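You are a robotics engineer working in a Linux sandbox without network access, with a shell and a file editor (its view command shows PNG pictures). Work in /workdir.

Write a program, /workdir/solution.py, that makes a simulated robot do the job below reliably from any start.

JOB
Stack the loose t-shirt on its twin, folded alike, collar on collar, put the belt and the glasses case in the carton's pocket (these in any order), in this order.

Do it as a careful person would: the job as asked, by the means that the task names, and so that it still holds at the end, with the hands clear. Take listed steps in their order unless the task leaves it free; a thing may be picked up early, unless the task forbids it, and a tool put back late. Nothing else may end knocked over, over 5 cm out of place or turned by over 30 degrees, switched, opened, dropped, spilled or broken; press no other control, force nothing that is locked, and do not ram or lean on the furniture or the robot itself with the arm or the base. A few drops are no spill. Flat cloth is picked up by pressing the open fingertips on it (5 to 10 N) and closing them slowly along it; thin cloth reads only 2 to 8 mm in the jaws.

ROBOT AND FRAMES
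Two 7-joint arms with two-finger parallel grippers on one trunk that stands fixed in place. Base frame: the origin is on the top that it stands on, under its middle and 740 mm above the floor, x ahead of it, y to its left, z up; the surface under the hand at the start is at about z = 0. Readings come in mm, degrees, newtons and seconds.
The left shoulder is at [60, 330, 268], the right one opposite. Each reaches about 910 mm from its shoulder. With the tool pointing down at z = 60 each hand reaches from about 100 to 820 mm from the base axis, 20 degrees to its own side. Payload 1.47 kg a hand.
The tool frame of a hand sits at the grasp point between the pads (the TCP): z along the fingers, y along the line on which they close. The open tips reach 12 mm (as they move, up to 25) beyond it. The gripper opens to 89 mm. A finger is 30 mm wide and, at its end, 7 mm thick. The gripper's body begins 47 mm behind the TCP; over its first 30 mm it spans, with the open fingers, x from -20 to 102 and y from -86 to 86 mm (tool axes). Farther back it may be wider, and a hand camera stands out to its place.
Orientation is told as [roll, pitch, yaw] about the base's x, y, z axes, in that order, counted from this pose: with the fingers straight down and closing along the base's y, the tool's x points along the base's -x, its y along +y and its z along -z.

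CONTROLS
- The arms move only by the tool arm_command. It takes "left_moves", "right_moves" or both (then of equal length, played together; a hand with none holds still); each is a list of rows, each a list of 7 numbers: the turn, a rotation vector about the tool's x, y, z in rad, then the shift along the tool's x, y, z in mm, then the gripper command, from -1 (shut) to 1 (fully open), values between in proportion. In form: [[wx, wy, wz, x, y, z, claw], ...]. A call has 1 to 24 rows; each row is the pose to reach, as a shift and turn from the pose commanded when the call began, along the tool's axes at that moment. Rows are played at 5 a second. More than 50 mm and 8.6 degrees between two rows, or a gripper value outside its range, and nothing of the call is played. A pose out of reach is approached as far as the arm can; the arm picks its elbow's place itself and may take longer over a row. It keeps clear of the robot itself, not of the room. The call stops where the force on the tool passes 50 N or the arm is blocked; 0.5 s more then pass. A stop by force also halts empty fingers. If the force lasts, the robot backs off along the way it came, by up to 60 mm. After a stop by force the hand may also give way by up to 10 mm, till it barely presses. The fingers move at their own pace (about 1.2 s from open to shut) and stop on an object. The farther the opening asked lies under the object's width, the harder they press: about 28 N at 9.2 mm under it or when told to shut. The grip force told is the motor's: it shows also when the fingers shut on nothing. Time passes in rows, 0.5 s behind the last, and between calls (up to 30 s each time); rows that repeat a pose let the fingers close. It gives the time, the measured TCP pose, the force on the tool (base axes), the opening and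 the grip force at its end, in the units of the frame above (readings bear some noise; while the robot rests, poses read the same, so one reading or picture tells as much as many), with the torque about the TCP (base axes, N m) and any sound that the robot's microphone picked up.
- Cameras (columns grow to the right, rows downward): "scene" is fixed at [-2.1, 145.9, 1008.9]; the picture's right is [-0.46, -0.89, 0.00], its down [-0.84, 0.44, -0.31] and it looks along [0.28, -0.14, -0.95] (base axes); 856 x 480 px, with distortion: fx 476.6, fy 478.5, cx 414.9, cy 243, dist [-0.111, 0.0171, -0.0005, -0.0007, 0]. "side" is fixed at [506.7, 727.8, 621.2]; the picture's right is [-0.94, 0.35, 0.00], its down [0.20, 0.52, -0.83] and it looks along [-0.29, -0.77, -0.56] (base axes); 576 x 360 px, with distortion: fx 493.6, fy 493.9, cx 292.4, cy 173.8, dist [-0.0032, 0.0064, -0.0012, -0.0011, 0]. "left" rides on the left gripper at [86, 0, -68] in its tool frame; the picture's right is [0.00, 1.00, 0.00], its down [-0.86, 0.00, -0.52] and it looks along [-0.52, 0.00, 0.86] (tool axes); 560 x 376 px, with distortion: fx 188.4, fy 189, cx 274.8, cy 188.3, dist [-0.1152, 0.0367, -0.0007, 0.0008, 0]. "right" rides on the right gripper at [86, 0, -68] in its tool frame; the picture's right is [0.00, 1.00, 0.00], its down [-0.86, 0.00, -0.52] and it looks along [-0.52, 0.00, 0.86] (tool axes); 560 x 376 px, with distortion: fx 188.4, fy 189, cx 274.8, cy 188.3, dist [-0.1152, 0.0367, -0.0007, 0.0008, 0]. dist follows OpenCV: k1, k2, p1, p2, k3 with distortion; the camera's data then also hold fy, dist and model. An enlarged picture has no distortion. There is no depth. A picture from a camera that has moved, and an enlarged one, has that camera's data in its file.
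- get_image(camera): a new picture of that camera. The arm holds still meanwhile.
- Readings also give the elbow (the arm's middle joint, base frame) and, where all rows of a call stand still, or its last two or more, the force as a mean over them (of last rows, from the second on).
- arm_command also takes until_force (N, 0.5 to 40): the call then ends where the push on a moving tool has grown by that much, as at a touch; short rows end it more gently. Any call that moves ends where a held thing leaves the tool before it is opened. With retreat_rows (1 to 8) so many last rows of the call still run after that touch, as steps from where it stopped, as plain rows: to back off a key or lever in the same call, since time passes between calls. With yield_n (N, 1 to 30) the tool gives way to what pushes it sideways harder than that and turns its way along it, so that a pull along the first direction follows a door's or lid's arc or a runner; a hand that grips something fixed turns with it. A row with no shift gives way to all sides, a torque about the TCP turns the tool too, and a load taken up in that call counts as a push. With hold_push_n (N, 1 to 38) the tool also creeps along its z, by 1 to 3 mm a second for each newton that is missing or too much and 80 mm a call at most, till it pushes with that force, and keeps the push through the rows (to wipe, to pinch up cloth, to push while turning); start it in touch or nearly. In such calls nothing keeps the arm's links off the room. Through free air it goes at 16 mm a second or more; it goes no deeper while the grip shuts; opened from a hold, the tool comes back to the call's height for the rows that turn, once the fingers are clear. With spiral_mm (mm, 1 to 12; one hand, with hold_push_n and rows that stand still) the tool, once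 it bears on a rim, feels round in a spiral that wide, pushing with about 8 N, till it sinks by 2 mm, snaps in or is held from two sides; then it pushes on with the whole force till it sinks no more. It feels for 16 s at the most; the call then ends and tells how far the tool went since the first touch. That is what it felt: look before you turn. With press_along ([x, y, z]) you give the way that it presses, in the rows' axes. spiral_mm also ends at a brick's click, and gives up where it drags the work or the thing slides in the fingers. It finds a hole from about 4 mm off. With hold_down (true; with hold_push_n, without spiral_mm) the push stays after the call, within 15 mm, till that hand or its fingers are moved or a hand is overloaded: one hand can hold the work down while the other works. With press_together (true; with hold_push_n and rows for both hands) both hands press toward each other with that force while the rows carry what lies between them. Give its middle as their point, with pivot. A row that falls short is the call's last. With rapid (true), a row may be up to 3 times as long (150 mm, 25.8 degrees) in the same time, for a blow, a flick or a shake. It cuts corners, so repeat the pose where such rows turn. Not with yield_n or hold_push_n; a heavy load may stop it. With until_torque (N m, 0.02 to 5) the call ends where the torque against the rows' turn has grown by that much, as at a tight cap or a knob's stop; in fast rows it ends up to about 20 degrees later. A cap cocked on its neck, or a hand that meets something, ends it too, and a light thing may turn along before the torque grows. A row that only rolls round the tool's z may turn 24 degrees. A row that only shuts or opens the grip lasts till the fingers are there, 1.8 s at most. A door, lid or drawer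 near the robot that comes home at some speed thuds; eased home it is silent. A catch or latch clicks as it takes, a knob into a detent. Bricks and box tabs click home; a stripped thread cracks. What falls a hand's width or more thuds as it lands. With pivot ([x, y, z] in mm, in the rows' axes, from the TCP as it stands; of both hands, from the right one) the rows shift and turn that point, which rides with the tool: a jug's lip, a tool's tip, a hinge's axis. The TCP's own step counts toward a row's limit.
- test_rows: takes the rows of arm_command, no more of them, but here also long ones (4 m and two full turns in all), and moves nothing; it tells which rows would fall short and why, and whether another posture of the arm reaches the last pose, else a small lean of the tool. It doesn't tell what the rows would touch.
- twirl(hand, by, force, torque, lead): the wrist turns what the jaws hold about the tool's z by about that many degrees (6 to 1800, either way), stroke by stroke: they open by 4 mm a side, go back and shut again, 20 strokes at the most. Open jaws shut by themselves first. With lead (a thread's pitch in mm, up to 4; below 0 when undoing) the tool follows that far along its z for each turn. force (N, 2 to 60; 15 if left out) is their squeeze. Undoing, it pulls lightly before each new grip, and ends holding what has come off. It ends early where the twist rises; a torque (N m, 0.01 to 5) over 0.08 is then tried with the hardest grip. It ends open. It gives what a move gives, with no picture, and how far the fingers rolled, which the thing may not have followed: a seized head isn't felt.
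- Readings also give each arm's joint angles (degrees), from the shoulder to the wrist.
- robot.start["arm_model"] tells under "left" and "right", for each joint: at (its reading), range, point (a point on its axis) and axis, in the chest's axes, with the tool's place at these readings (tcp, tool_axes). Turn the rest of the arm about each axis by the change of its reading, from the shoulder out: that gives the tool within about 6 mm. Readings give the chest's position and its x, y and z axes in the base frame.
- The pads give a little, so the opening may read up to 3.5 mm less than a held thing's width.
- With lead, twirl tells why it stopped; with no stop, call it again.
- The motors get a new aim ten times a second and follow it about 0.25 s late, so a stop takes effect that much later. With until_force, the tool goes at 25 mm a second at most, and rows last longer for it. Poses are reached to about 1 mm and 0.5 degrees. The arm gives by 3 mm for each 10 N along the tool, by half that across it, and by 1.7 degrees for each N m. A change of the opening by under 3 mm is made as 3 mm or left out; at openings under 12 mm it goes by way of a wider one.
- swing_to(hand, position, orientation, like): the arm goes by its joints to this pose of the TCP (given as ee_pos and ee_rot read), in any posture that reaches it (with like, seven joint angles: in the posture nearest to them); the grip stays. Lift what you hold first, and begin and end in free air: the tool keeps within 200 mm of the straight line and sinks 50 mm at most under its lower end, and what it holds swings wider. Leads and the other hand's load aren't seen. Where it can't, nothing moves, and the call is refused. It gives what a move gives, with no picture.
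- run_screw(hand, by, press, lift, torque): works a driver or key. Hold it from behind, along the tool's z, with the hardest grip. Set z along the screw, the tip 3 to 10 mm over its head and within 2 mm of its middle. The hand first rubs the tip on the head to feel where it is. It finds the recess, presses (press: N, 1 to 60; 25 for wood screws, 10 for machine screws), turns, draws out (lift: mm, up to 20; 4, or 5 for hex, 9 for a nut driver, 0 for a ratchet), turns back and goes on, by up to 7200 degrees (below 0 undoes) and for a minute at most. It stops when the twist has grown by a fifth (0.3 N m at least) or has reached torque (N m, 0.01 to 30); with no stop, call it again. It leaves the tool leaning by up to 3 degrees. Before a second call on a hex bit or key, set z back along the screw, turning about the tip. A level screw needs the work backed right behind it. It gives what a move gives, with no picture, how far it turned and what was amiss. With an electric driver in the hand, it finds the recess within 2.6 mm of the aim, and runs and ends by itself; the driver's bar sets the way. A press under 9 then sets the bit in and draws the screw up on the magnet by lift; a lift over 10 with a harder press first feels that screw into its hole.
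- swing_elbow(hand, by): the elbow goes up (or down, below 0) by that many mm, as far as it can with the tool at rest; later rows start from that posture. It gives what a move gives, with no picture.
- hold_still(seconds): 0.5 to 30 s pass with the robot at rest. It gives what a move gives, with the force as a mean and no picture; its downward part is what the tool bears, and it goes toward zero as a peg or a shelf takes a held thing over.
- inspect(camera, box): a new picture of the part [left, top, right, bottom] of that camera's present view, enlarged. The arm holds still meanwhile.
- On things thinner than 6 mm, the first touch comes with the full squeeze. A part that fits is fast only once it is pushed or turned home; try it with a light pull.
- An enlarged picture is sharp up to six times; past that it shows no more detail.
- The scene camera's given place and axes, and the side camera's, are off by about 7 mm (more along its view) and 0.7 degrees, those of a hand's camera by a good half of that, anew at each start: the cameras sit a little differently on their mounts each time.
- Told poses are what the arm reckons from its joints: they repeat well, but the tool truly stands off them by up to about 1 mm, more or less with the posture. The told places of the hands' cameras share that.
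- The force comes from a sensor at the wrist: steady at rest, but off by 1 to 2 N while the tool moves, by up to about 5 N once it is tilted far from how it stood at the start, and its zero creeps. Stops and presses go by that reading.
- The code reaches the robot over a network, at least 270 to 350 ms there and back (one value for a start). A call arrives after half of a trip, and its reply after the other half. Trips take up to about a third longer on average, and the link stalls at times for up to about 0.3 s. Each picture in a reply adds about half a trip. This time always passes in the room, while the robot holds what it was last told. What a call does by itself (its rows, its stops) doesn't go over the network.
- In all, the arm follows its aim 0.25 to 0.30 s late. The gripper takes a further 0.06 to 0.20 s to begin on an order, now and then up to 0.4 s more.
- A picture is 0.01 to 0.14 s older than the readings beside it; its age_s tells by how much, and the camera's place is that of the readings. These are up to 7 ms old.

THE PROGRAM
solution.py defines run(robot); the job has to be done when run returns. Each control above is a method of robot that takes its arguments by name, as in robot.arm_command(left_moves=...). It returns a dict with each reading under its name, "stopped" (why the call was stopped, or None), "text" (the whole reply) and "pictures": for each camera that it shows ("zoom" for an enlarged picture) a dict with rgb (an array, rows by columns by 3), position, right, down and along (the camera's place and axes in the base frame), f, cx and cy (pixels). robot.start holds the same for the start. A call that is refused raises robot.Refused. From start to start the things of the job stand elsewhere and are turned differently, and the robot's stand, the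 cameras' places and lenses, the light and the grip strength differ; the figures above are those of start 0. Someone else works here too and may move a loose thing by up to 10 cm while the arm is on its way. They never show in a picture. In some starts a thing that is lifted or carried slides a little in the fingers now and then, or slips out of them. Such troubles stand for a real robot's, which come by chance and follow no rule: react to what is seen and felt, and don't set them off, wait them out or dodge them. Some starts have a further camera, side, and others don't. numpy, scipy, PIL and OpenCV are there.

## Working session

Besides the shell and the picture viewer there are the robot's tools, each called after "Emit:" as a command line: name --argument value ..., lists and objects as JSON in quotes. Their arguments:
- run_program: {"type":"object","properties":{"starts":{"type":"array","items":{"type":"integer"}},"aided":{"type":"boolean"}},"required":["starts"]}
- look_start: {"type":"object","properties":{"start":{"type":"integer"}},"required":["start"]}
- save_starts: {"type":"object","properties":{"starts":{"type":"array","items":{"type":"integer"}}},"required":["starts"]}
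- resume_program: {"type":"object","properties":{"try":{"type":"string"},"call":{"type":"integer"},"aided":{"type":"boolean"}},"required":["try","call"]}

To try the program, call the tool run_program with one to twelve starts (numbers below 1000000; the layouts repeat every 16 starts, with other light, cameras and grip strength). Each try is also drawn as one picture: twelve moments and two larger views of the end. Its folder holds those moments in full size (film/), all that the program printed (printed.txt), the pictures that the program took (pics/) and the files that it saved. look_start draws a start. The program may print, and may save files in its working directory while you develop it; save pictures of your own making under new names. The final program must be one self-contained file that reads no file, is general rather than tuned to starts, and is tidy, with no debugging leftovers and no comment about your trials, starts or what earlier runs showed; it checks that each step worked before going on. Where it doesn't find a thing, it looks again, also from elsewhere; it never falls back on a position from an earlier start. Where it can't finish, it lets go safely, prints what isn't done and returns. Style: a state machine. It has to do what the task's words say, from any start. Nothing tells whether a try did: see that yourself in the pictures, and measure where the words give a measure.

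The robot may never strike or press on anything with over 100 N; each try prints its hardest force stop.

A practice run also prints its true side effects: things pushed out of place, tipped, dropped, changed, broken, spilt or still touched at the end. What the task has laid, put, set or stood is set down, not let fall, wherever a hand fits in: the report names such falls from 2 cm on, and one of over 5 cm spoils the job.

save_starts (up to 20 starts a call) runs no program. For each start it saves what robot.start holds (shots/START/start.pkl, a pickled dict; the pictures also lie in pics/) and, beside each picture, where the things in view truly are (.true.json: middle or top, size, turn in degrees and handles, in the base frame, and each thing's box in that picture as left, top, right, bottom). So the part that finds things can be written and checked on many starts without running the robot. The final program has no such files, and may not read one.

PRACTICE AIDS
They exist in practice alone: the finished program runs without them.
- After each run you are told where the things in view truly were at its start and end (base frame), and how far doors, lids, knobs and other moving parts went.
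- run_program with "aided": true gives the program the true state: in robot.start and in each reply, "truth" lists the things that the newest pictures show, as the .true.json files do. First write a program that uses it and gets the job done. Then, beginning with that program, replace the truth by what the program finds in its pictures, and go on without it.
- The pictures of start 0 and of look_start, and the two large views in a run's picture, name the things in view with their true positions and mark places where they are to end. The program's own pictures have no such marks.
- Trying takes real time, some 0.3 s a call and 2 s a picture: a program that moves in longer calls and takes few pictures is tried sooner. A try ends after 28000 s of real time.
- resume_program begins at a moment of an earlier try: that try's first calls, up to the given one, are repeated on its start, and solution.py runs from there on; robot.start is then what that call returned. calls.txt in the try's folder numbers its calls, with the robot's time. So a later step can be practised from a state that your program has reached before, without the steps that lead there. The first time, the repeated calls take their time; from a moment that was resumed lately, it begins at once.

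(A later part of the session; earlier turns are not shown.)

```bash
cd /workdir && ls runs/018_start188 && cat runs/018_start188/log.txt | cut -c1-260 | sed -n 1,200p
```

```text
calls.txt
film
film.png
log.txt
p003_survey.pkl
p005_survey.pkl
p007_calibrate.pkl
p009_calibrate.pkl
p011_calibrate.pkl
p013_find_room.pkl
p015_find_room.pkl
p017_read_shirt.pkl
p030_read_shirt.pkl
p041_read_shirt.pkl
p050_read_shirt.pkl
p058_read_shirt.pkl
p074_read_shirt.pkl
p092_read_shirt.pkl
p094_read_shirt.pkl
p096_read_shirt.pkl
p098_read_shirt.pkl
p100_read_shirt.pkl
p103_read_shirt.pkl
p105_read_shirt.pkl
p107_read_shirt.pkl
p109_read_shirt.pkl
p111_read_shirt.pkl
pics
printed.txt
solution.py
{'margin': 8, 'op': 34, 'back': 20, 'sleeve': 92, 'near': 85, 'far': 89, 'tension': 0, 'run': 42, 'hlen': 96, 'hmargin': 15, 'hop': 40, 'cop': 54, 'cmargin': 8, 'cpush': 12, 'pat': 8}
== survey
1 swing t=4 r[380,-470,325] F[0,0,0] o88.7 j[-23,-25,0,125,0,80,-23]
2 swing t=8 l[434,330,392] F[0,0,0] o88.7 j[0,-32,0,124,0,73,0]
3 pic p003_survey []
4 arm_c t=9 l[434,330,392] F[1,0,0] o88.7 j[0,-32,0,124,0,73,0]
5 pic p005_survey []
== calibrate
6 arm_c t=13 l[512,172,392] F[0,0,0] o88.7 j[-2,8,32,82,-18,99,118]
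7 pic p007_calibrate []
8 arm_c t=19 l[512,295,392] F[1,0,0] o88.7 j[-15,-4,11,95,16,90,-95]
9 pic p009_calibrate []
10 arm_c t=23 l[451,236,391] F[0,0,0] o88.7 j[-27,-32,31,119,16,74,0]
11 pic p011_calibrate []
== find_room
12 arm_c t=26 l[385,-167,392] F[1,0,0] o88.7 j[-75,-35,109,67,23,88,43]
13 pic p013_find_room []
14 arm_c t=28 l[431,-199,382] F[0,0,0] o88.7 j[-79,-43,109,62,23,80,43]
15 pic p015_find_room []
room 743.0 -445.0 71.0 -187.0 1 -54.0 bias [3.2, -2.5, -6.8] [-3.7, 42.8] [217.8, 180.8]
== read_shirt
16 arm_c t=30 l[414,-82,392] F[0,0,0] o88.7 j[-59,-23,95,86,14,79,38]
17 pic p017_read_shirt [[[502,-101,8],[529,-97,1],[607,-149,1],[482,13,1]],[568,-44,1],[[448,-115,33],[624,-164,2],[602,-1,6],[435,-11,5]],101]
shirt heap [628.0, -74.0] 0.0 L 205.0 W 186.0 A 23944.0 False False [[72, 91], [89, 93], [92, 65]]
18 swing t=34 l[415,-82,392] F[0,0,0] o88.7 j[49,6,6,86,-13,80,56]
== spread
cuffs 144 [471.4, 1.2] [611.0, -146.9]
19 arm_c t=37 l[379,181,255] F[0,0,0] o88.7 j[42,-25,-15,136,-7,68,-14] r[562,-196,224] F[0,0,0] o88.7 j[1,10,15,106,-3,65,-73]
20 arm_c t=39 r[611,-146,34] F[-1,0,0] o35.7 j[7,36,13,101,-11,44,-64]
21 push t=48 r[612,-146,30] F[-1,0,7] o7.1 j[7,37,13,101,-11,43,-64]
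22 arm_c t=50 r[590,-237,48] F[0,0,0] o6.8 j[-2,28,13,112,-9,41,-74]
23 arm_c t=53 l[471,1,34] F[0,0,0] o36.4 j[48,28,-9,115,7,38,-11]
24 push t=62 l[472,0,26] F[-1,1,8] o4.4 j[47,29,-9,115,7,37,-12]
25 arm_c t=65 l[560,21,364] F[0,-1,0] o3.1 j[35,26,-5,60,2,94,-59] r[560,-395,364] F[0,1,0] o6.5 j[-15,6,8,88,-1,86,-97]
26 arm_c t=69 l[305,18,39] F[0,0,0] o3.1 j[51,8,1,144,-1,28,-38] r[304,-392,39] F[0,0,0] o6.5 j[-16,-18,2,173,2,25,-106]
27 arm_c t=71 l[305,18,39] F[0,0,0] o29.9 j[51,8,1,144,-1,28,-38] r[305,-392,39] F[0,0,0] o29.6 j[-16,-18,3,173,2,25,-106]
28 arm_c t=73 l[305,19,189] F[0,0,0] o29.9 j[50,-12,2,136,0,55,-38] r[304,-392,188] F[0,0,0] o29.6 j[-17,-44,2,160,2,64,-106]
== read_shirt
29 arm_c t=76 l[354,-187,391] F[0,0,-1] o88.1 j[62,21,6,66,-16,88,67] r[379,-470,323] F[0,0,0] o29.6 j[-42,-26,15,126,7,80,-30]
30 pic p030_read_shirt [[[564,-110,18],[500,-383,2],[329,-408,13],[332,21,2]],[445,-196,6],[[511,-386,4],[564,-110,18],[297,21,8],[280,-398,15]],30]
shirt heap [563.0, -205.0] 0.0 L 281.0 W 390.0 A 85398.0 False True [[107, 108], [133, 189], [233, 205]]
== flatten
31 arm_c t=80 l[509,-128,194] F[0,0,0] o88.1 j[34,37,18,72,-11,73,-52] r[446,-376,193] F[0,0,0] o29.6 j[-23,-14,15,136,4,57,-86]
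32 arm_c t=82 l[549,-129,35] F[0,0,0] o29.9 j[33,54,15,70,-14,58,-54] r[485,-376,32] F[0,0,0] o29.6 j[-21,14,15,138,-7,30,-77]
33 push t=91 l[549,-130,26] F[0,0,6] o4.1 j[34,55,15,70,-15,57,-54] r[488,-376,28] F[0,0,7] o5.1 j[-21,15,14,138,-8,28,-76]
34 arm_c t=95 l[298,-73,488] F[0,0,0] o3.7 j[40,9,24,62,-4,109,-10] r[380,-316,488] F[0,0,0] o4.4 j[-14,-22,11,94,4,107,-111]
35 arm_c t=99 l[119,-134,478] F[0,0,0] o3.7 j[53,8,34,67,-4,107,15] r[208,-378,477] F[0,-1,-1] o4.4 j[-16,-35,-1,104,0,130,-125]
36 arm_c t=103 l[547,12,33] F[0,0,0] o3.7 j[25,36,9,101,-8,44,-33] r[629,-231,34] F[0,0,1] o4.4 j[-5,36,16,102,-14,44,-90]
37 arm_c t=104 l[546,12,33] F[0,0,0] o25.5 j[25,36,9,101,-8,44,-33] r[628,-231,34] F[0,0,0] o25.8 j[-5,36,16,102,-14,44,-90]
38 arm_c t=106 l[546,11,103] F[0,0,0] o25.5 j[24,29,11,99,-6,52,-34] r[629,-232,104] F[0,-1,0] o26.5 j[-6,29,18,100,-11,52,-92]
== read_shirt
39 arm_c t=108 l[546,11,173] F[0,0,0] o25.5 j[24,24,11,94,-5,62,-35] r[629,-232,173] F[0,0,0] o26.5 j[-7,24,20,95,-9,62,-93]
40 arm_c t=112 l[350,-168,391] F[1,0,0] o88.1 j[54,16,14,73,-18,86,68] r[380,-469,324] F[0,0,0] o26.5 j[-30,-25,5,126,2,80,-26]
41 pic p041_read_shirt [[[556,42,10],[641,-230,2],[393,-356,1],[259,-59,1]],[218,-250,2],[[323,-385,7],[645,-248,6],[556,42,10],[207,-54,11]],35]
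shirt heap [612.7, -105.1] 19.5 L 426.5 W 323.1 A 131143.0 False True [[161, 151], [158, 164], [183, 165]]
== fold_first_side
42 arm_c t=117 l[524,30,194] F[0,0,0] o88.1 j[31,17,2,101,-1,62,53] r[219,-49,194] F[0,0,0] o25.8 j[-1,-47,53,146,38,72,8]
43 arm_c t=119 l[543,30,33] F[1,0,0] o33.7 j[32,34,-1,104,1,42,50] r[239,-49,33] F[0,0,0] o34.3 j[-28,-26,93,154,49,35,3]
44 push t=122 l[551,15,26] F[0,2,7] o4.4 j[33,37,-1,101,1,42,52] r[245,-63,29] F[-1,2,8] o5.1 j[-28,-24,92,156,49,33,0]
45 arm_c t=125 l[600,58,84] F[0,0,0] o4.1 j[25,35,2,93,-1,52,28] r[286,84,86] F[0,0,0] o2.4 j[-50,-37,107,124,46,54,29]
46 arm_c t=128 l[600,-4,36] F[0,0,0] o4.1 j[30,45,2,84,-2,51,33] r[285,-38,38] F[0,-1,1] o2.4 j[-43,-30,100,146,50,39,16]
47 arm_c t=131 l[600,-59,115] F[0,0,0] o25.8 j[34,45,3,70,-2,65,37] r[286,-94,118] F[0,0,0] o25.5 j[-18,-39,65,152,43,56,13]
== read_shirt
48 arm_c t=132 l[600,-59,174] F[0,0,0] o25.8 j[34,43,3,64,-2,73,37] r[285,-95,176] F[0,-1,0] o25.5 j[-15,-44,55,147,38,67,14]
49 arm_c t=136 l[340,-68,391] F[0,0,0] o88.4 j[50,-4,11,98,-12,79,62] r[380,-470,326] F[0,0,0] o25.5 j[-37,-26,11,125,5,80,-28]
50 pic p050_read_shirt [[[618,-27,21],[618,-197,2],[330,-310,4],[298,-46,22]],[206,-87,2],[[331,-312,11],[614,-213,7],[623,29,5],[212,11,4]],34]
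shirt flat [629.9, -100.9] 0.9 L 431.9 W 260.3 A 108546.5 False False [[129, 116], [127, 133], [119, 120]]
== fold_second_side
first fold at [85.5, 92.2, 94.5] centre [629.4, -66.0]
51 arm_c t=140 l[586,-202,193] F[1,0,0] o88.4 j[41,50,9,53,-8,62,43] r[274,-270,196] F[0,-1,0] o25.5 j[-20,-54,30,158,23,78,-9]
52 arm_c t=142 l[604,-206,36] F[1,0,-1] o34.3 j[49,63,-2,58,-21,43,57] r[294,-270,36] F[0,0,0] o34.0 j[-26,-22,48,170,33,34,-10]
53 push t=145 l[612,-193,29] F[-1,-1,7] o3.1 j[48,62,-3,62,-22,40,57] r[295,-253,27] F[0,-2,7] o3.1 j[-25,-18,51,169,33,30,-6]
54 arm_c t=150 l[620,-144,33] F[0,0,1] o3.1 j[36,64,9,52,-10,57,39] r[289,-72,38] F[0,0,1] o3.1 j[-40,-16,94,153,33,30,24]
55 arm_c t=154 l[620,-90,112] F[0,0,0] o26.5 j[32,56,9,53,-8,71,35] r[288,-16,117] F[0,-1,0] o26.5 j[-22,-22,76,142,29,48,31]
== read_shirt
56 arm_c t=156 l[619,-90,171] F[0,0,0] o25.8 j[32,50,10,53,-8,74,35] r[288,-17,176] F[0,0,0] o26.5 j[-15,-29,64,137,30,60,29]
57 arm_c t=160 l[349,-69,388] F[0,0,0] o87.7 j[43,-4,16,97,-12,78,61] r[380,-469,325] F[0,0,0] o26.5 j[-28,-25,3,125,2,80,-25]
58 pic p058_read_shirt [[[622,-21,22],[626,-133,15],[304,-65,21],[290,-7,16]],[208,-66,2],[[216,-133,6],[634,-141,7],[627,34,3],[220,31,4]],36]
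shirt flat [636.1, -55.8] 0.9 L 434.4 W 185.1 A 73884.0 False False [[89, 85], [91, 89], [93, 77]]
== fold_in_half
59 arm_c t=163 l[237,69,171] F[0,0,0] o39.4 j[34,-28,21,152,12,56,137] r[238,-177,176] F[0,0,0] o38.4 j[-20,-74,50,159,46,89,85]
60 arm_c t=166 l[236,8,32] F[0,0,0] o39.4 j[31,5,30,150,-6,25,156] r[237,-117,37] F[0,0,0] o38.4 j[-10,-26,71,165,48,34,106]
61 push t=169 l[256,7,29] F[-1,0,7] o8.2 j[30,8,28,148,-8,25,156] r[258,-114,29] F[-2,-1,8] o4.1 j[-20,-20,77,162,42,29,106]
62 arm_c t=174 l[602,11,50] F[0,0,0] o4.4 j[19,62,14,51,-1,85,120] r[593,-115,54] F[1,0,0] o4.1 j[-5,60,43,65,-25,88,122] the right wrist leant on something, up to 59 N hardest press of base, trunk or arm so far: 45 N stops so far: 1 stopped in row 16 (right h
TROUBLE a move ended early (stopped in row 16 (right hand): the arm was blocked (hand on something outside); the commanded pose is now the measured one)
63 arm_c t=176 l[604,11,38] F[1,0,3] o4.4 j[20,63,14,51,-1,84,119] hardest press of base, trunk or arm so far: 45 N stops so far: 1 stopped in row 3 (left hand): the force on the tool changed by as much as was asked; the commanded pose now lies on the row's li
64 arm_c t=177 l[602,11,37] F[0,0,1] o35.7 j[19,63,14,52,-1,83,119] hardest press of base, trunk or arm so far: 45 N stops so far: 1
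65 arm_c t=179 l[602,12,97] F[0,0,0] o35.7 j[19,56,14,53,0,87,120] hardest press of base, trunk or arm so far: 45 N stops so far: 1
66 arm_c t=181 r[594,-114,36] F[0,0,3] o4.1 j[-4,62,42,65,-25,87,122] hardest press of base, trunk or arm so far: 45 N stops so far: 1 stopped in row 3 (right hand): the force on the tool changed by as much as was asked; the commanded pose now lies on the row'
67 arm_c t=182 r[593,-114,36] F[0,-1,2] o36.0 j[-4,62,42,65,-25,87,122] hardest press of base, trunk or arm so far: 45 N stops so far: 1
68 arm_c t=184 r[593,-116,95] F[0,-1,0] o36.0 j[-4,57,42,63,-23,93,122] hardest press of base, trunk or arm so far: 45 N stops so far: 1
69 arm_c t=186 l[600,12,193] F[0,0,0] o35.7 j[19,48,15,53,2,92,120] hardest press of base, trunk or arm so far: 45 N stops so far: 1
70 swing t=190 l[379,440,324] F[0,0,0] o35.7 j[-18,-28,-1,127,0,80,-18] hardest press of base, trunk or arm so far: 45 N stops so far: 1
71 arm_c t=191 r[592,-115,192] F[0,-1,0] o36.0 j[-2,53,44,53,-21,105,122] hardest press of base, trunk or arm so far: 45 N stops so far: 1
72 swing t=195 r[380,-470,324] F[0,0,0] o36.0 j[-22,-25,-1,126,0,80,-23] hardest press of base, trunk or arm so far: 45 N stops so far: 1
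== read_shirt
73 arm_c t=199 l[353,-59,391] F[0,0,0] o88.4 j[-18,-15,67,98,3,77,49] hardest press of base, trunk or arm so far: 45 N stops so far: 1
74 pic p074_read_shirt [[[621,-17,13],[618,-113,32],[510,-108,17],[577,-24,10]],[573,-64,37],[[435,-147,11],[634,-142,4],[624,36,12],[434,37,13]],54]
shirt strip [633.2, -55.3] 0.8 L 198.5 W 194.7 A 36575.0 True False [[92, 91], [96, 97], [97, 95]]
75 swing t=202 l[354,-59,391] F[1,0,0] o88.4 j[53,-4,6,98,-12,78,60] hardest press of base, trunk or arm so far: 45 N stops so far: 1
== spread
cuffs 140 [446.4, 23.6] [620.6, -128.2]
76 arm_c t=206 l[380,203,254] F[0,0,0] o88.4 j[47,-28,-22,137,-11,70,-13] r[570,-179,225] F[0,-1,0] o36.0 j[2,12,16,103,-4,65,-71] hardest press of base, trunk or arm so far: 45 N stops so far: 1
77 arm_c t=208 r[621,-129,34] F[0,-1,2] o36.0 j[8,39,14,97,-12,46,-63] hardest press of base, trunk or arm so far: 45 N stops so far: 1
78 push t=217 r[621,-128,32] F[-1,-1,7] o6.1 j[8,39,13,96,-12,46,-63] hardest press of base, trunk or arm so far: 45 N stops so far: 1
79 arm_c t=220 r[601,-218,50] F[0,0,-1] o3.7 j[-1,30,14,108,-10,43,-72] hardest press of base, trunk or arm so far: 45 N stops so far: 1
80 arm_c t=223 l[447,23,34] F[1,0,0] o36.4 j[55,23,-16,123,11,35,-14] hardest press of base, trunk or arm so far: 45 N stops so far: 1
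81 push t=228 l[447,23,24] F[-1,1,8] o0.0 j[54,25,-16,123,12,34,-15] hardest press of base, trunk or arm so far: 45 N stops so far: 1
82 arm_c t=231 l[447,24,24] F[0,0,1] o36.0 j[54,25,-16,123,12,34,-15] hardest press of base, trunk or arm so far: 45 N stops so far: 1
83 arm_c t=232 l[446,24,51] F[0,0,0] o36.0 j[55,21,-16,123,10,37,-13] hardest press of base, trunk or arm so far: 45 N stops so far: 1
84 arm_c t=233 l[447,23,36] F[0,0,0] o43.9 j[54,23,-16,123,10,35,-14] hardest press of base, trunk or arm so far: 45 N stops so far: 1
85 push t=236 l[447,22,24] F[0,0,1] o29.2 j[53,25,-15,123,11,34,-14] hardest press of base, trunk or arm so far: 45 N stops so far: 1 stopped in row 7 (left hand): the held thing left the tool; the commanded pose is now the measured one
86 arm_c t=239 l[561,20,370] F[0,0,0] o0.0 j[40,27,-13,58,6,96,-61] r[560,-395,365] F[0,-1,-1] o3.7 j[-15,6,8,87,-1,87,-97] hardest press of base, trunk or arm so far: 45 N stops so far: 1
TROUBLE the cloth slipped out
87 arm_c t=241 l[561,20,369] F[0,0,0] o36.0 j[40,27,-13,58,6,96,-61] hardest press of base, trunk or arm so far: 45 N stops so far: 1
88 arm_c t=242 l[559,21,429] F[1,0,0] o36.0 j[38,27,-12,49,6,99,-60] hardest press of base, trunk or arm so far: 45 N stops so far: 1
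89 swing t=245 l[380,440,325] F[1,0,0] o36.0 j[-18,-28,0,127,0,80,-19] hardest press of base, trunk or arm so far: 45 N stops so far: 1
90 swing t=248 r[380,-470,325] F[0,0,-1] o3.1 j[-23,-25,-1,126,0,80,-23] hardest press of base, trunk or arm so far: 45 N stops so far: 1
== read_shirt
91 arm_c t=251 l[415,-57,393] F[0,0,0] o87.7 j[-7,4,62,91,-16,79,57] hardest press of base, trunk or arm so far: 45 N stops so far: 1
92 pic p092_read_shirt [[[506,-535,55],[397,-470,313],[381,-446,190],[443,-524,85]],[423,-441,249],[[492,-545,67],[506,-535,55],[389,-396,79],[333,-481,137]],313]
93 arm_c t=254 l[435,330,392] F[1,0,0] o87.7 j[-14,-32,10,123,7,73,-6] hardest press of base, trunk or arm so far: 45 N stops so far: 1
94 pic p094_read_shirt [[[504,-535,54],[397,-470,313],[381,-446,190],[442,-524,84]],[423,-441,249],[[491,-545,66],[504,-535,54],[389,-396,79],[333,-480,137]],313]
95 arm_c t=258 l[384,-100,392] F[1,0,0] o87.7 j[-2,15,71,85,-28,85,69] hardest press of base, trunk or arm so far: 45 N stops so far: 1
96 pic p096_read_shirt [[[502,-534,53],[397,-470,313],[381,-446,190],[440,-524,84]],[423,-441,249],[[488,-545,65],[502,-534,53],[389,-395,79],[332,-480,138]],313]
97 arm_c t=264 l[385,619,392] F[1,0,0] o87.7 j[-16,-19,-26,111,2,75,-42] hardest press of base, trunk or arm so far: 45 N stops so far: 1
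98 pic p098_read_shirt [[[500,-536,53],[397,-470,313],[381,-446,190],[438,-524,83]],[423,-441,249],[[486,-547,63],[495,-516,63],[389,-395,79],[332,-479,138]],313]
99 arm_c t=268 l[265,100,392] F[1,0,0] o87.7 j[-8,-56,34,126,24,89,20] hardest press of base, trunk or arm so far: 45 N stops so far: 1
100 pic p100_read_shirt [[[498,-537,52],[397,-470,313],[381,-445,190],[437,-525,83]],[423,-441,249],[[484,-548,62],[468,-418,85],[389,-394,79],[332,-479,137]],313]
TROUBLE found nothing from any lookout
101 swing t=272 l[380,439,325] F[0,0,0] o88.1 j[-20,-28,1,127,0,80,-19] hardest press of base, trunk or arm so far: 45 N stops so far: 1
== read_shirt
102 arm_c t=276 l[414,-56,392] F[0,0,0] o87.7 j[-7,3,62,91,-15,78,57] hardest press of base, trunk or arm so far: 45 N stops so far: 1
103 pic p103_read_shirt [[[497,-538,51],[397,-470,313],[381,-445,190],[436,-526,83]],[424,-441,249],[[483,-549,62],[497,-538,51],[390,-394,79],[332,-479,137]],313]
104 arm_c t=280 l[435,329,393] F[1,0,0] o88.1 j[-14,-32,10,123,7,74,-6] hardest press of base, trunk or arm so far: 45 N stops so far: 1
105 pic p105_read_shirt [[[496,-538,51],[397,-470,313],[381,-445,190],[435,-526,83]],[424,-441,249],[[482,-549,62],[496,-538,51],[390,-394,79],[332,-479,137]],313]
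106 arm_c t=284 l[384,-100,392] F[1,0,0] o88.1 j[-3,15,72,85,-28,84,69] hardest press of base, trunk or arm so far: 45 N stops so far: 1
107 pic p107_read_shirt [[[495,-539,51],[397,-470,313],[381,-445,190],[435,-526,82]],[424,-441,249],[[482,-550,61],[495,-539,51],[390,-394,79],[332,-478,137]],313]
108 arm_c t=289 l[385,621,392] F[1,0,-1] o88.1 j[-18,-18,-25,110,3,75,-42] hardest press of base, trunk or arm so far: 45 N stops so far: 1
109 pic p109_read_shirt [[[495,-539,51],[397,-470,313],[382,-445,190],[435,-526,82]],[424,-441,249],[[481,-550,61],[491,-520,62],[390,-394,79],[332,-478,137]],313]
110 arm_c t=293 l[265,100,392] F[1,0,0] o88.1 j[-8,-56,35,126,24,90,19] hardest press of base, trunk or arm so far: 45 N stops so far: 1
111 pic p111_read_shirt [[[495,-539,51],[397,-470,313],[381,-445,190],[435,-526,82]],[424,-442,249],[[481,-550,61],[491,-520,62],[390,-394,79],[332,-478,137]],313]
TROUBLE found nothing from any lookout
```

```bash
cd /workdir && for s in 188 189 190 191 177 184 187 176 179 183 181 186; do echo "#### $s"; grep -E "^room|leant|pressed|TROUBLE" runs/018_start$s/log.txt | sed 's/hardest press of base.*so far: [0-9]* N//' | cut -c1-330 | head -7; done
```

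```text
#### 188
room 743.0 -445.0 71.0 -187.0 1 -54.0 bias [3.2, -2.5, -6.8] [-3.7, 42.8] [217.8, 180.8]
62 arm_c t=174 l[602,11,50] F[0,0,0] o4.4 j[19,62,14,51,-1,85,120] r[593,-115,54] F[1,0,0] o4.1 j[-5,60,43,65,-25,88,122] the right wrist leant on something, up to 59 N  stops so far: 1 stopped in row 16 (right hand): the arm was blocked (hand on something outside); the commanded pose is now the measured one
TROUBLE a move ended early (stopped in row 16 (right hand): the arm was blocked (hand on something outside); the commanded pose is now the measured one)
TROUBLE the cloth slipped out
TROUBLE found nothing from any lookout
TROUBLE found nothing from any lookout
#### 189
room 688.0 -449.0 58.0 -195.5 1 -67.0 bias [-1.3, 2.9, -0.6] [-5.0, 43.7] [220.4, 181.8]
66 arm_c t=180 l[573,-11,121] F[0,0,0] o5.2 j[22,54,15,54,-1,91,124] r[560,-139,125] F[0,0,0] o4.8 j[-10,40,38,84,-15,82,119] the right wrist leant on something, up to 102 N  stops so far: 1 stopped in row 15 (right hand): the arm was blocked (hand on something outside); the commanded pose is now the measured one
TROUBLE a move ended early (stopped in row 15 (right hand): the arm was blocked (hand on something outside); the commanded pose is now the measured one)
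TROUBLE the cloth slipped out
TROUBLE a move ended early (stopped in row 3 (left hand): the held thing left the tool; the commanded pose is now the measured one)
TROUBLE row 1 steps farther than a row can; nothing moved
#### 190
room 740.0 -393.0 112.0 -140.5 1 -13.0 bias [0.9, 4.2, -2.6] [-4.6, 43.1] [218.6, 181.2]
61 push t=172 l[248,67,31] F[-1,0,3] o5.5 j[9,-3,47,159,4,23,142] r[246,-57,30] F[0,0,3] o5.5 j[-29,-64,91,151,78,66,94] the right forearm leant on something, up to 52 N  stops so far: 1 stopped in row 12 (right hand): the arm was blocked (forearm on the robot's body); the commanded pose is now the measured one
63 arm_c t=180 l[623,57,56] F[0,0,0] o28.1 j[12,61,21,54,-9,84,118] r[608,-70,54] F[0,0,0] o28.1 j[-131,-70,119,59,60,98,89] the right wrist leant on something, up to 37 N  stops so far: 2 stopped in row 5 (right hand): the arm was blocked (hand on something outside); the commanded pose is now the measured one
TROUBLE a move ended early (stopped in row 5 (right hand): the arm was blocked (hand on something outside); the commanded pose is now the measured one)
TROUBLE a move ended early (out of reach)
TROUBLE found nothing from any lookout
TROUBLE found nothing from any lookout
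#### 191
room 741.0 -448.0 66.0 -191.0 1 -59.0 bias [-0.7, -0.2, -3.7] [-4.7, 42.0] [219.4, 180.8]
63 arm_c t=171 l[599,-2,47] F[1,0,1] o27.9 j[27,61,0,52,12,84,116] r[604,-130,49] F[0,0,0] o27.9 j[-2,60,36,62,-21,89,117] the right wrist leant on something, up to 36 N  stops so far: 1 stopped in row 3 (right hand): the arm was blocked (hand on something outside); the commanded pose is now the measured one
TROUBLE a move ended early (stopped in row 3 (right hand): the arm was blocked (hand on something outside); the commanded pose is now the measured one)
64 arm_c t=173 l[597,-1,194] F[0,0,0] o27.9 j[27,48,0,51,13,92,118] the right wrist leant on something, up to 16 N  stops so far: 1
65 swing t=176 l[380,440,325] F[0,0,0] o27.9 j[-18,-28,-1,127,0,80,-18] the right wrist leant on something, up to 10 N  stops so far: 1
#### 177
room 741.0 -248.0 262.0 7.0 -1 -8.0 bias [-1.0, 6.7, 2.3] [-5.3, 43.6] [218.1, 179.7]
TROUBLE a move ended early (out of reach)
80 arm_c t=195 l[603,52,47] F[0,0,2] o5.9 j[20,62,7,51,5,89,115] r[608,-74,50] F[0,0,0] o4.8 j[-136,-72,123,49,55,102,91] the right wrist leant on something, up to 44 N 
81 arm_c t=196 l[603,52,47] F[0,0,2] o28.0 j[20,62,7,51,5,89,115] r[607,-74,50] F[0,0,0] o28.0 j[-136,-72,123,49,55,103,91] the right wrist leant on something, up to 49 N  stops so far: 1 stopped in row 1 (right hand): the arm was blocked (hand on something outside); the commanded pose is now the measured one
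TROUBLE a move ended early (stopped in row 1 (right hand): the arm was blocked (hand on something outside); the commanded pose is now the measured one)
82 arm_c t=198 l[600,53,194] F[-1,0,1] o28.0 j[19,48,7,52,7,97,117] the right wrist leant on something, up to 18 N  stops so far: 1
83 swing t=202 l[380,440,325] F[0,0,1] o28.0 j[-18,-27,-1,127,0,81,-19] the right wrist leant on something, up to 12 N  stops so far: 1
#### 184
room 744.0 -141.0 364.0 111.5 -1 15 bias [-0.6, -3.4, 2.6] [-4.4, 43.5] [219.9, 182.6]
61 push t=167 l[242,70,30] F[0,0,3] o14.3 j[49,-3,6,161,0,22,146] r[245,-53,29] F[0,1,3] o10.8 j[-28,-77,90,150,84,78,91] the right forearm leant on something, up to 49 N  stops so far: 1 stopped in row 9 (right hand): the arm was blocked (forearm on the robot's body); the commanded pose is now the measured one
TROUBLE a move ended early (stopped in row 2 (right hand): the arm was blocked (arm near the robot's body); the commanded pose is now the measured one)
78 arm_c t=207 l[602,94,47] F[0,0,1] o5.5 j[-136,-69,126,56,53,100,92] r[607,-33,48] F[0,1,0] o5.3 j[-133,-73,122,49,59,100,94] the left wrist leant on something, up to 38 N  stops so far: 3 stopped in row 16 (left hand): the arm was blocked (hand on something outside); the commanded pose is now the measured one
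TROUBLE a move ended early (stopped in row 16 (left hand): the arm was blocked (hand on something outside); the commanded pose is now the measured one)
80 arm_c t=211 l[602,93,34] F[-1,0,2] o36.1 j[-136,-70,126,56,54,99,92] the left wrist leant on something, up to 56 N  stops so far: 3
81 arm_c t=212 l[600,94,43] F[0,0,0] o35.6 j[-136,-69,126,57,54,100,92] the left wrist leant on something, up to 38 N  stops so far: 4 stopped in row 2 (left hand): the arm was blocked; the commanded pose is now the measured one
#### 187
room 740.0 -147.0 371.0 112.0 -1 15 bias [-2.6, 1.8, -2.3] [-5.0, 43.4] [218.6, 181.0]
61 push t=169 l[249,58,30] F[0,0,3] o5.9 j[49,-1,6,158,0,23,145] r[247,-66,30] F[0,0,3] o3.8 j[-28,-89,89,152,89,90,90] the right forearm leant on something, up to 53 N  stops so far: 1 stopped in row 12 (right hand): the arm was blocked (forearm on the robot's body); the commanded pose is now the measured one
62 arm_c t=170 l[249,58,31] F[0,0,2] o5.9 j[49,-1,6,158,0,23,145] r[248,-67,30] F[0,0,2] o3.5 j[-28,-78,90,152,84,79,90] the right forearm leant on something, up to 16 N  stops so far: 2 stopped in row 1 (right hand): the arm was blocked; the commanded pose is now the measured one
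TROUBLE a move ended early (stopped in row 1 (right hand): the arm was blocked; the commanded pose is now the measured one)
79 arm_c t=211 l[602,85,50] F[0,0,0] o28.0 j[-136,-69,127,54,54,101,92] r[607,-42,48] F[-1,0,0] o28.0 j[-134,-73,122,48,58,101,96] the left wrist leant on something, up to 182 N  stops so far: 3 stopped in row 3 (left hand): the arm was blocked (hand on something outside); the commanded pose is now the measured one
TROUBLE a move ended early (stopped in row 3 (left hand): the arm was blocked (hand on something outside); the commanded pose is now the measured one)
80 arm_c t=213 l[600,85,193] F[0,0,0] o28.0 j[-138,-59,122,48,52,113,95] the left wrist leant on something, up to 15 N  stops so far: 3
#### 176
room 741.0 -445.0 62.0 -191.5 1 -63.0 bias [-0.3, 0.4, -7.2] [-5.0, 43.2] [221.3, 183.4]
62 arm_c t=172 l[607,-10,68] F[-1,-1,0] o3.4 j[21,60,14,52,-1,83,120] r[597,-138,71] F[0,1,0] o4.6 j[-5,55,36,69,-19,86,119] the right wrist leant on something, up to 85 N  stops so far: 1 stopped in row 16 (right hand): the arm was blocked (hand on something outside); the commanded pose is now the measured one
TROUBLE a move ended early (stopped in row 16 (right hand): the arm was blocked (hand on something outside); the commanded pose is now the measured one)
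TROUBLE the cloth slipped out
TROUBLE a move ended early (out of reach)
TROUBLE a move ended early (out of reach)
#### 179
room 690.0 -446.0 73.0 -186.5 1 -52.0 bias [0.1, -4.4, -7.9] [-3.7, 42.0] [219.1, 180.9]
64 arm_c t=187 l[558,0,112] F[0,-1,0] o4.8 j[25,49,9,63,4,86,120] r[556,-128,115] F[1,1,1] o4.8 j[-10,43,41,84,-17,82,122] the right wrist leant on something, up to 82 N  stops so far: 1 stopped in row 15 (right hand): the arm was blocked (hand on something outside); the commanded pose is now the measured one
TROUBLE a move ended early (stopped in row 15 (right hand): the arm was blocked (hand on something outside); the commanded pose is now the measured one)
TROUBLE the cloth slipped out
TROUBLE a move ended early (out of reach)
TROUBLE a move ended early (stopped in row 3 (right hand): the force on the tool passed its limit at 56 N (the readings are from after the stop) (hand on the other arm); the commanded pose is now the measured one)
#### 183
room 741.0 -445.0 65.0 -190.0 1 -60.0 bias [-0.4, 0.2, -2.2] [-4.7, 42.5] [219.7, 183.4]
63 arm_c t=170 l[604,2,48] F[0,0,0] o28.1 j[26,61,1,51,10,84,114] r[591,-126,50] F[-1,-1,0] o27.7 j[-5,58,39,68,-22,86,121] the right wrist leant on something, up to 60 N  stops so far: 1 stopped in row 4 (right hand): the arm was blocked (hand on something outside); the commanded pose is now the measured one
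TROUBLE a move ended early (stopped in row 4 (right hand): the arm was blocked (hand on something outside); the commanded pose is now the measured one)
#### 181
room 741.0 -443.0 61.0 -191.0 1 -64.0 bias [-2.8, -4.3, 2.9] [-4.1, 43.0] [219.5, 181.8]
62 arm_c t=176 l[608,-7,58] F[-1,-1,0] o4.8 j[29,60,-2,51,12,83,113] r[595,-135,60] F[0,1,0] o5.2 j[-10,59,45,69,-25,87,124] the right wrist leant on something, up to 60 N stops so far: 1 stopped in row 16 (right hand): the arm was blocked (hand on something outside); the commanded pose is now the measured one
TROUBLE a move ended early (stopped in row 16 (right hand): the arm was blocked (hand on something outside); the commanded pose is now the measured one)
TROUBLE the cloth slipped out
TROUBLE a move ended early (stopped in row 15 (left hand): the force on the tool passed its limit at 50 N (the readings are from after the stop) (hand on the other arm); the commanded pose is now the measured one)
TROUBLE a move ended early (out of reach)
#### 186
room 740.0 -444.0 76.0 -184.0 1 -49.0 bias [0.2, -3.0, -5.3] [-4.3, 43.0] [219.6, 181.5]
64 arm_c t=173 l[601,12,60] F[0,0,1] o4.4 j[19,62,16,51,-3,86,122] r[594,-114,64] F[0,0,1] o4.8 j[-5,60,43,65,-25,89,121] the right wrist leant on something, up to 69 N  stops so far: 1 stopped in row 16 (right hand): the arm was blocked (hand on something outside); the commanded pose is now the measured one
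TROUBLE a move ended early (stopped in row 16 (right hand): the arm was blocked (hand on something outside); the commanded pose is now the measured one)
TROUBLE the fingers caught no cloth
TROUBLE the cloth slipped out
TROUBLE found nothing from any lookout
```

```bash
cd /workdir && for s in 188 189 190 191 177 184 187 176 179 183 181 186; do echo "#### $s"; grep -E "^shirt (flat|strip|packet)|first fold|beyond|stack over" runs/018_start$s/log.txt | cut -c1-200 | head -9; done
```

```text
#### 188
shirt flat [629.9, -100.9] 0.9 L 431.9 W 260.3 A 108546.5 False False [[129, 116], [127, 133], [119, 120]]
first fold at [85.5, 92.2, 94.5] centre [629.4, -66.0]
shirt flat [636.1, -55.8] 0.9 L 434.4 W 185.1 A 73884.0 False False [[89, 85], [91, 89], [93, 77]]
shirt strip [633.2, -55.3] 0.8 L 198.5 W 194.7 A 36575.0 True False [[92, 91], [96, 97], [97, 95]]
#### 189
shirt flat [627.7, -107.0] 1.8 L 430.4 W 255.5 A 106766.0 False False [[124, 121], [120, 128], [112, 129]]
first fold at [79.9, 86.8, 90.1] centre [626.6, -73.0]
shirt flat [629.7, -76.9] 1.1 L 430.5 W 193.4 A 74870.0 False False [[93, 96], [94, 84], [95, 70]]
shirt strip [637.5, -75.8] 2.3 L 195.9 W 198.4 A 36539.0 True False [[95, 99], [98, 96], [96, 96]]
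#### 190
shirt flat [624.0, -57.0] 0.0 L 429.0 W 262.0 A 108526.5 False False [[130, 124], [120, 132], [115, 136]]
first fold at [85.0, 90.0, 100.0] centre [624.0, -26.0]
shirt flat [631.0, -6.0] 0.0 L 434.0 W 188.0 A 75619.0 False False [[90, 93], [93, 89], [98, 74]]
shirt packet [629.0, -6.0] 0.0 L 198.0 W 192.0 A 36116.0 True False [[95, 94], [95, 95], [93, 96]]
beyond hem [-2.0, 2.5]
#### 191
shirt flat [624.6, -99.9] 2.3 L 426.3 W 251.2 A 107348.5 False False [[125, 124], [125, 126], [125, 129]]
first fold at [92.9, 91.1, 91.6] centre [623.2, -66.0]
shirt flat [631.1, -66.5] 2.3 L 431.3 W 180.9 A 73802.5 False False [[88, 90], [90, 84], [94, 79]]
shirt packet [628.1, -61.5] 2.7 L 197.9 W 192.7 A 36418.5 True False [[94, 96], [92, 96], [88, 95]]
beyond hem [-2.8, 6.1]
stack over [[6.2, 3.3], [-6.5, 6.0]] sail [5.0, 8.0] 873 0.9
stack over [[7.3, 5.4], [-4.0, 6.7]] sail [7.2, 7.3] 888 0.9
#### 177
shirt flat [623.9, 40.3] 2.0 L 435.3 W 261.3 A 110119.0 False False [[130, 128], [131, 126], [153, 117]]
first fold at [91.1, 97.5, 100.0] centre [624.9, 11.7]
shirt flat [625.3, -9.1] 2.7 L 434.9 W 176.2 A 71653.0 False False [[82, 83], [87, 86], [81, 84]]
shirt strip [625.7, -8.8] 2.5 L 423.0 W 177.5 A 69660.0 False False [[83, 84], [87, 88], [79, 88]]
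shirt packet [633.3, -8.5] 2.7 L 201.9 W 183.6 A 33626.5 True False [[84, 85], [90, 89], [91, 90]]
shirt packet [633.1, -8.0] 2.8 L 201.9 W 183.7 A 33797.0 True False [[83, 85], [91, 90], [91, 90]]
beyond hem [7.4, 0.4]
stack over [[4.5, 4.5], [-8.0, 1.5]] sail [21.2, 15.5] 910 0.9
stack over [[8.4, 3.4], [-8.8, 1.0]] sail [21.6, 12.7] 878 0.9
#### 184
shirt flat [634.0, 66.0] 0.0 L 431.0 W 258.0 A 110986.0 False False [[122, 128], [130, 127], [148, 118]]
first fold at [87.0, 94.0, 95.0] centre [634.0, 33.0]
shirt flat [641.1, 32.1] 1.3 L 441.0 W 186.6 A 73650.0 False False [[93, 92], [80, 94], [69, 97]]
shirt strip [637.2, 34.8] 2.5 L 432.5 W 189.3 A 73791.0 False False [[93, 93], [85, 94], [77, 96]]
shirt strip [638.5, 35.1] 3.6 L 201.0 W 189.6 A 35546.0 True False [[94, 94], [93, 93], [92, 92]]
#### 187
shirt flat [624.4, 59.3] -0.6 L 422.7 W 263.2 A 109652.5 False False [[131, 131], [131, 123], [157, 123]]
first fold at [94.5, 96.2, 104.1] centre [624.1, 31.9]
shirt flat [633.3, 29.1] 0.3 L 437.2 W 202.1 A 75270.5 False False [[101, 101], [79, 103], [55, 119]]
shirt strip [632.3, 29.6] 0.3 L 425.2 W 203.0 A 73546.0 False False [[101, 101], [79, 104], [56, 121]]
shirt packet [641.0, 29.0] 0.0 L 206.0 W 206.0 A 37081.5 True False [[102, 101], [94, 99], [87, 100]]
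shirt packet [642.4, 28.8] -0.3 L 207.8 W 206.1 A 37071.0 True False [[103, 100], [96, 98], [88, 100]]
beyond hem [10.0, -0.9]
stack over [[-4.9, 5.2], [0.1, 9.4]] sail [4.8, 8.2] 829 0.9
stack over [[-2.7, 5.8], [0.9, 8.4]] sail [5.7, 7.9] 855 0.9
#### 176
shirt flat [626.0, -115.5] 0.0 L 431.0 W 253.0 A 106413.0 False False [[126, 116], [124, 128], [122, 122]]
first fold at [86.0, 88.0, 90.0] centre [626.0, -79.0]
shirt flat [635.7, -77.0] 0.3 L 436.4 W 178.3 A 72732.5 False False [[89, 87], [89, 86], [94, 74]]
shirt strip [633.9, -72.3] 3.0 L 191.9 W 184.9 A 33260.0 True False [[92, 92], [89, 92], [90, 91]]
#### 179
shirt flat [626.0, -106.0] 0.0 L 431.0 W 246.0 A 103726.5 False False [[111, 117], [121, 124], [120, 125]]
first fold at [84.0, 85.0, 75.0] centre [626.0, -69.0]
shirt flat [627.0, -67.5] 0.0 L 430.0 W 185.0 A 72871.0 False False [[84, 79], [90, 87], [91, 77]]
shirt strip [625.7, -59.9] 0.5 L 203.1 W 205.7 A 36488.5 False False [[79, 92], [102, 102], [94, 102]]
#### 183
shirt flat [623.0, -106.0] 0.0 L 432.0 W 260.0 A 107371.0 False False [[129, 130], [123, 129], [116, 128]]
first fold at [88.0, 94.0, 100.0] centre [623.0, -76.0]
shirt flat [625.0, -66.5] 0.0 L 434.0 W 185.0 A 73667.5 False False [[92, 83], [88, 91], [91, 76]]
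shirt packet [638.0, -68.0] 0.0 L 210.0 W 192.0 A 36184.0 True False [[95, 87], [94, 95], [94, 95]]
beyond hem [13.0, -1.5]
stack over [[-6.0, 15.9], [7.0, 3.2]] sail [-1.9, 8.3] 731 0.9
stack over [[-5.1, 16.9], [7.7, 3.9]] sail [-2.7, 9.5] 743 0.9
#### 181
shirt flat [629.4, -108.7] 0.7 L 428.5 W 258.0 A 107280.5 False False [[128, 121], [121, 130], [115, 138]]
first fold at [80.8, 87.1, 94.9] centre [629.0, -74.6]
shirt flat [631.3, -74.3] -1.9 L 427.7 W 195.7 A 73568.0 False False [[97, 97], [95, 81], [98, 73]]
shirt strip [634.7, -75.0] -2.8 L 186.5 W 197.7 A 33197.0 True False [[98, 98], [97, 92], [93, 92]]
#### 186
shirt flat [629.0, -96.0] 0.0 L 429.0 W 256.0 A 108201.0 False False [[127, 120], [122, 129], [121, 134]]
first fold at [88.0, 88.0, 93.0] centre [629.0, -61.0]
shirt flat [638.7, -57.1] 2.3 L 434.7 W 183.7 A 73563.0 False False [[91, 86], [92, 86], [100, 70]]
shirt strip [633.1, -56.2] 2.9 L 187.9 W 188.7 A 33344.0 True False [[90, 89], [91, 94], [92, 93]]
```

```bash
cd /workdir && cat dev/ik.py dev/tops.py dev/raw.py && for s in 191 177 187 183; do echo "#### $s"; grep -E "check_stack \[|side1" runs/018_start$s/log.txt | cut -c1-330; done; ls runs/018_start191; cat runs/018_start191/printed.txt | head -40
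```

```text
import pickle,numpy as np
from scipy.spatial.transform import Rotation as R
from scipy.optimize import least_squares
M=pickle.load(open('/workdir/shots/0/start.pkl','rb'))['arm_model']
def fk(h,q,full=False):
    m=M[h]; T=np.eye(3); t=np.zeros(3); pts=[]
    for p,a,d in zip(np.array(m['point']),np.array(m['axis']),np.array(q)-m['at']):
        pts.append(T@p+t+[0,0,268])
        r=R.from_rotvec(a/np.linalg.norm(a)*d,degrees=True).as_matrix()
        t=t+T@(p-r@p); T=T@r
    P=T@m['tcp']+t+[0,0,268]; A=T@np.array(m['tool_axes']).T
    return (P,A,pts) if full else (P,A)
def ik(h,P,A,seed,w=.02):
    lo,hi=np.array(M[h]['range']).T
    def f(q):
        p,a=fk(h,q); return np.r_[p-P,300*R.from_matrix(a@A.T).as_rotvec(),w*(q-seed)]
    r=least_squares(f,np.clip(seed,lo+4,hi-4),bounds=(lo+3,hi-3)); return r.x,np.linalg.norm(r.fun[:6])
if __name__=='__main__':
    D=np.diag([-1.,1,-1]); rng=np.random.default_rng(0)
    for r in(127,165,210):
      for z in(30,):
        P=np.array([60+r,330,z]); A=R.from_euler('z',180,degrees=True).as_matrix()@D; out={}
        for k in range(120):
            lo,hi=np.array(M['left']['range']).T
            q,e=ik('left',P,A,rng.uniform(lo,hi),.002)
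            if e<1:
                pts=fk('left',q,True)[2]; w=pts[5]-P; phi=int(np.degrees(np.arctan2(w[1],w[0]))//30*30)
                if pts[3][2]>300 and phi>=0: out.setdefault((phi,q[1]>0,q[5]>0),(q.round().astype(int).tolist(),pts[3].round().tolist()))
        print(r,z)
        for k in sorted(out): print('  ',k[0],out[k])
import sys; sys.path.insert(0,'/workdir/dev')
from vis import *
# tops.py out cols x0 x1 y0 y1 z scale files
a=sys.argv; cols=int(a[2]); x0,x1,y0,y1,z,s=map(float,a[3:9])
ims=[]
for f in a[9:]:
    im=top(load(f),x0,x1,y0,y1,z,s); cv2.putText(im,f.replace('runs/','')[:-4],(30,im.shape[0]-6),0,.5,(0,255,0),1); ims.append(im)
while len(ims)%cols: ims.append(ims[0]*0)
cv2.imwrite(a[1],np.vstack([np.hstack(ims[i:i+cols]) for i in range(0,len(ims),cols)]))
# raw.py out cols width crop files.pkl
import pickle,cv2,sys,numpy as np
a=sys.argv; cols=int(a[2]); W=int(a[3]); cr=float(a[4]); ims=[]
for f in a[5:]:
    im=pickle.load(open(f,'rb'))['rgb'][...,::-1] if f.endswith('pkl') else cv2.imread(f)
    h,w=im.shape[:2]; im=im[:,int(w*cr):w-int(w*cr)]; im=np.clip(im*(150/np.percentile(im,80)),0,255).astype(np.uint8)
    k=W/im.shape[1]; im=cv2.resize(im,None,fx=k,fy=k,interpolation=cv2.INTER_AREA)[:,:W]; im=np.pad(im,((0,0),(0,W-im.shape[1]),(0,0)))
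    cv2.putText(im,f.replace('runs/','').replace('start','')[:-4],(3,12),0,.45,(0,255,0),1); ims.append(im)
H=max(i.shape[0] for i in ims); ims=[np.pad(i,((0,H-i.shape[0]),(0,0),(0,0))) for i in ims]
while len(ims)%cols: ims.append(ims[0]*0)
cv2.imwrite(a[1],np.vstack([np.hstack(ims[i:i+cols]) for i in range(0,len(ims),cols)]))
#### 191
82 pic p082_check_stack [[[506,299,35],[489,224,31],[441,256,37],[470,300,41]],[539,281,26],[[330,194,50],[531,194,43],[534,363,35],[335,367,30]],65]
106 pic p106_check_stack [[[512,298,36],[493,223,31],[443,256,35],[473,299,38]],[541,284,26],[[331,193,33],[531,192,32],[532,368,28],[336,367,30]],60]
108 pic p108_side1 [[[512,298,36],[493,223,31],[443,256,35],[473,299,38]],[541,284,26],[[331,193,33],[531,192,32],[532,368,28],[336,367,30]],60]
#### 177
112 pic p112_check_stack [[[515,355,27],[509,274,26],[460,274,39],[477,385,41]],[572,313,26],[[371,212,41],[579,257,25],[584,363,34],[367,396,37]],66]
136 pic p136_check_stack [[[518,357,32],[510,274,26],[462,274,37],[476,384,41]],[574,312,26],[[370,211,38],[583,257,23],[590,363,29],[366,394,37]],60]
138 pic p138_side1 [[[518,357,32],[510,274,26],[462,274,37],[476,384,41]],[574,312,26],[[370,211,38],[583,257,23],[590,363,29],[366,394,37]],60]
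#### 187
109 pic p109_check_stack [[[463,419,26],[460,274,46],[412,360,39],[404,420,35]],[500,361,26],[[320,258,45],[492,276,38],[501,431,43],[300,443,31]],70]
133 pic p133_check_stack [[[467,420,26],[460,274,48],[413,359,36],[406,419,33]],[505,361,26],[[319,259,45],[495,275,37],[506,437,34],[300,442,37]],61]
135 pic p135_side1 [[[467,420,26],[460,274,48],[413,359,36],[406,419,33]],[505,361,26],[[319,259,45],[495,275,37],[506,437,34],[300,442,37]],61]
#### 183
82 pic p082_check_stack [[[538,331,28],[543,205,37],[485,267,30],[473,370,37]],[555,270,52],[[385,182,41],[585,211,43],[542,369,46],[370,370,38]],72]
106 pic p106_check_stack [[[541,330,30],[543,205,38],[485,267,30],[474,372,36]],[565,270,38],[[385,183,39],[595,219,34],[546,369,35],[369,369,35]],66]
108 pic p108_side1 [[[541,330,30],[543,205,38],[485,267,30],[474,372,36]],[565,270,38],[[385,183,39],[595,219,34],[546,369,35],[369,369,35]],66]
calls.txt
film
film.png
log.txt
p003_survey.pkl
p005_survey.pkl
p007_calibrate.pkl
p009_calibrate.pkl
p011_calibrate.pkl
p013_find_room.pkl
p015_find_room.pkl
p017_read_shirt.pkl
p030_read_shirt.pkl
p041_read_shirt.pkl
p050_read_shirt.pkl
p058_read_shirt.pkl
p069_read_shirt.pkl
p072_fetch_carton.pkl
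p082_check_stack.pkl
p106_check_stack.pkl
p108_side1.pkl
p110_find_thing.pkl
p114_grasp.pkl
p126_check_pocket.pkl
p128_find_thing.pkl
p132_grasp.pkl
p144_check_pocket.pkl
pics
printed.txt
solution.py
fold_in_half: a move ended early (stopped in row 3 (right hand): the arm was blocked (hand on something outside); the commanded pose is now the measured one)
```

```bash
cd /workdir && python3 dev/raw.py v/a.png 4 400 0.0 runs/018_start191/p106_check_stack.pkl runs/018_start177/p136_check_stack.pkl runs/018_start187/p133_check_stack.pkl runs/018_start183/p106_check_stack.pkl runs/018_start191/p108_side1.pkl runs/018_start177/p138_side1.pkl runs/018_start187/p135_side1.pkl runs/018_start183/p108_side1.pkl
L=""; for s in 188 189 190 191 177 184 187 176 179 183 181 186; do n=$(grep -B3 "== fold_in_half" runs/018_start$s/log.txt | grep " pic " | head -1 | awk '{print $3}'); L="$L runs/018_start$s/$n.pkl"; done; echo $L; python3 dev/raw.py v/b.png 6 280 0.25 $L
```

```text
runs/018_start188/p058_read_shirt.pkl runs/018_start189/p062_read_shirt.pkl runs/018_start190/p058_read_shirt.pkl runs/018_start191/p058_read_shirt.pkl runs/018_start177/p059_read_shirt.pkl runs/018_start184/p058_read_shirt.pkl runs/018_start187/p058_read_shirt.pkl runs/018_start176/p058_read_shirt.pkl runs/018_start179/p060_read_shirt.pkl runs/018_start183/p058_read_shirt.pkl runs/018_start181/p058_read_shirt.pkl runs/018_start186/p060_read_shirt.pkl
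```

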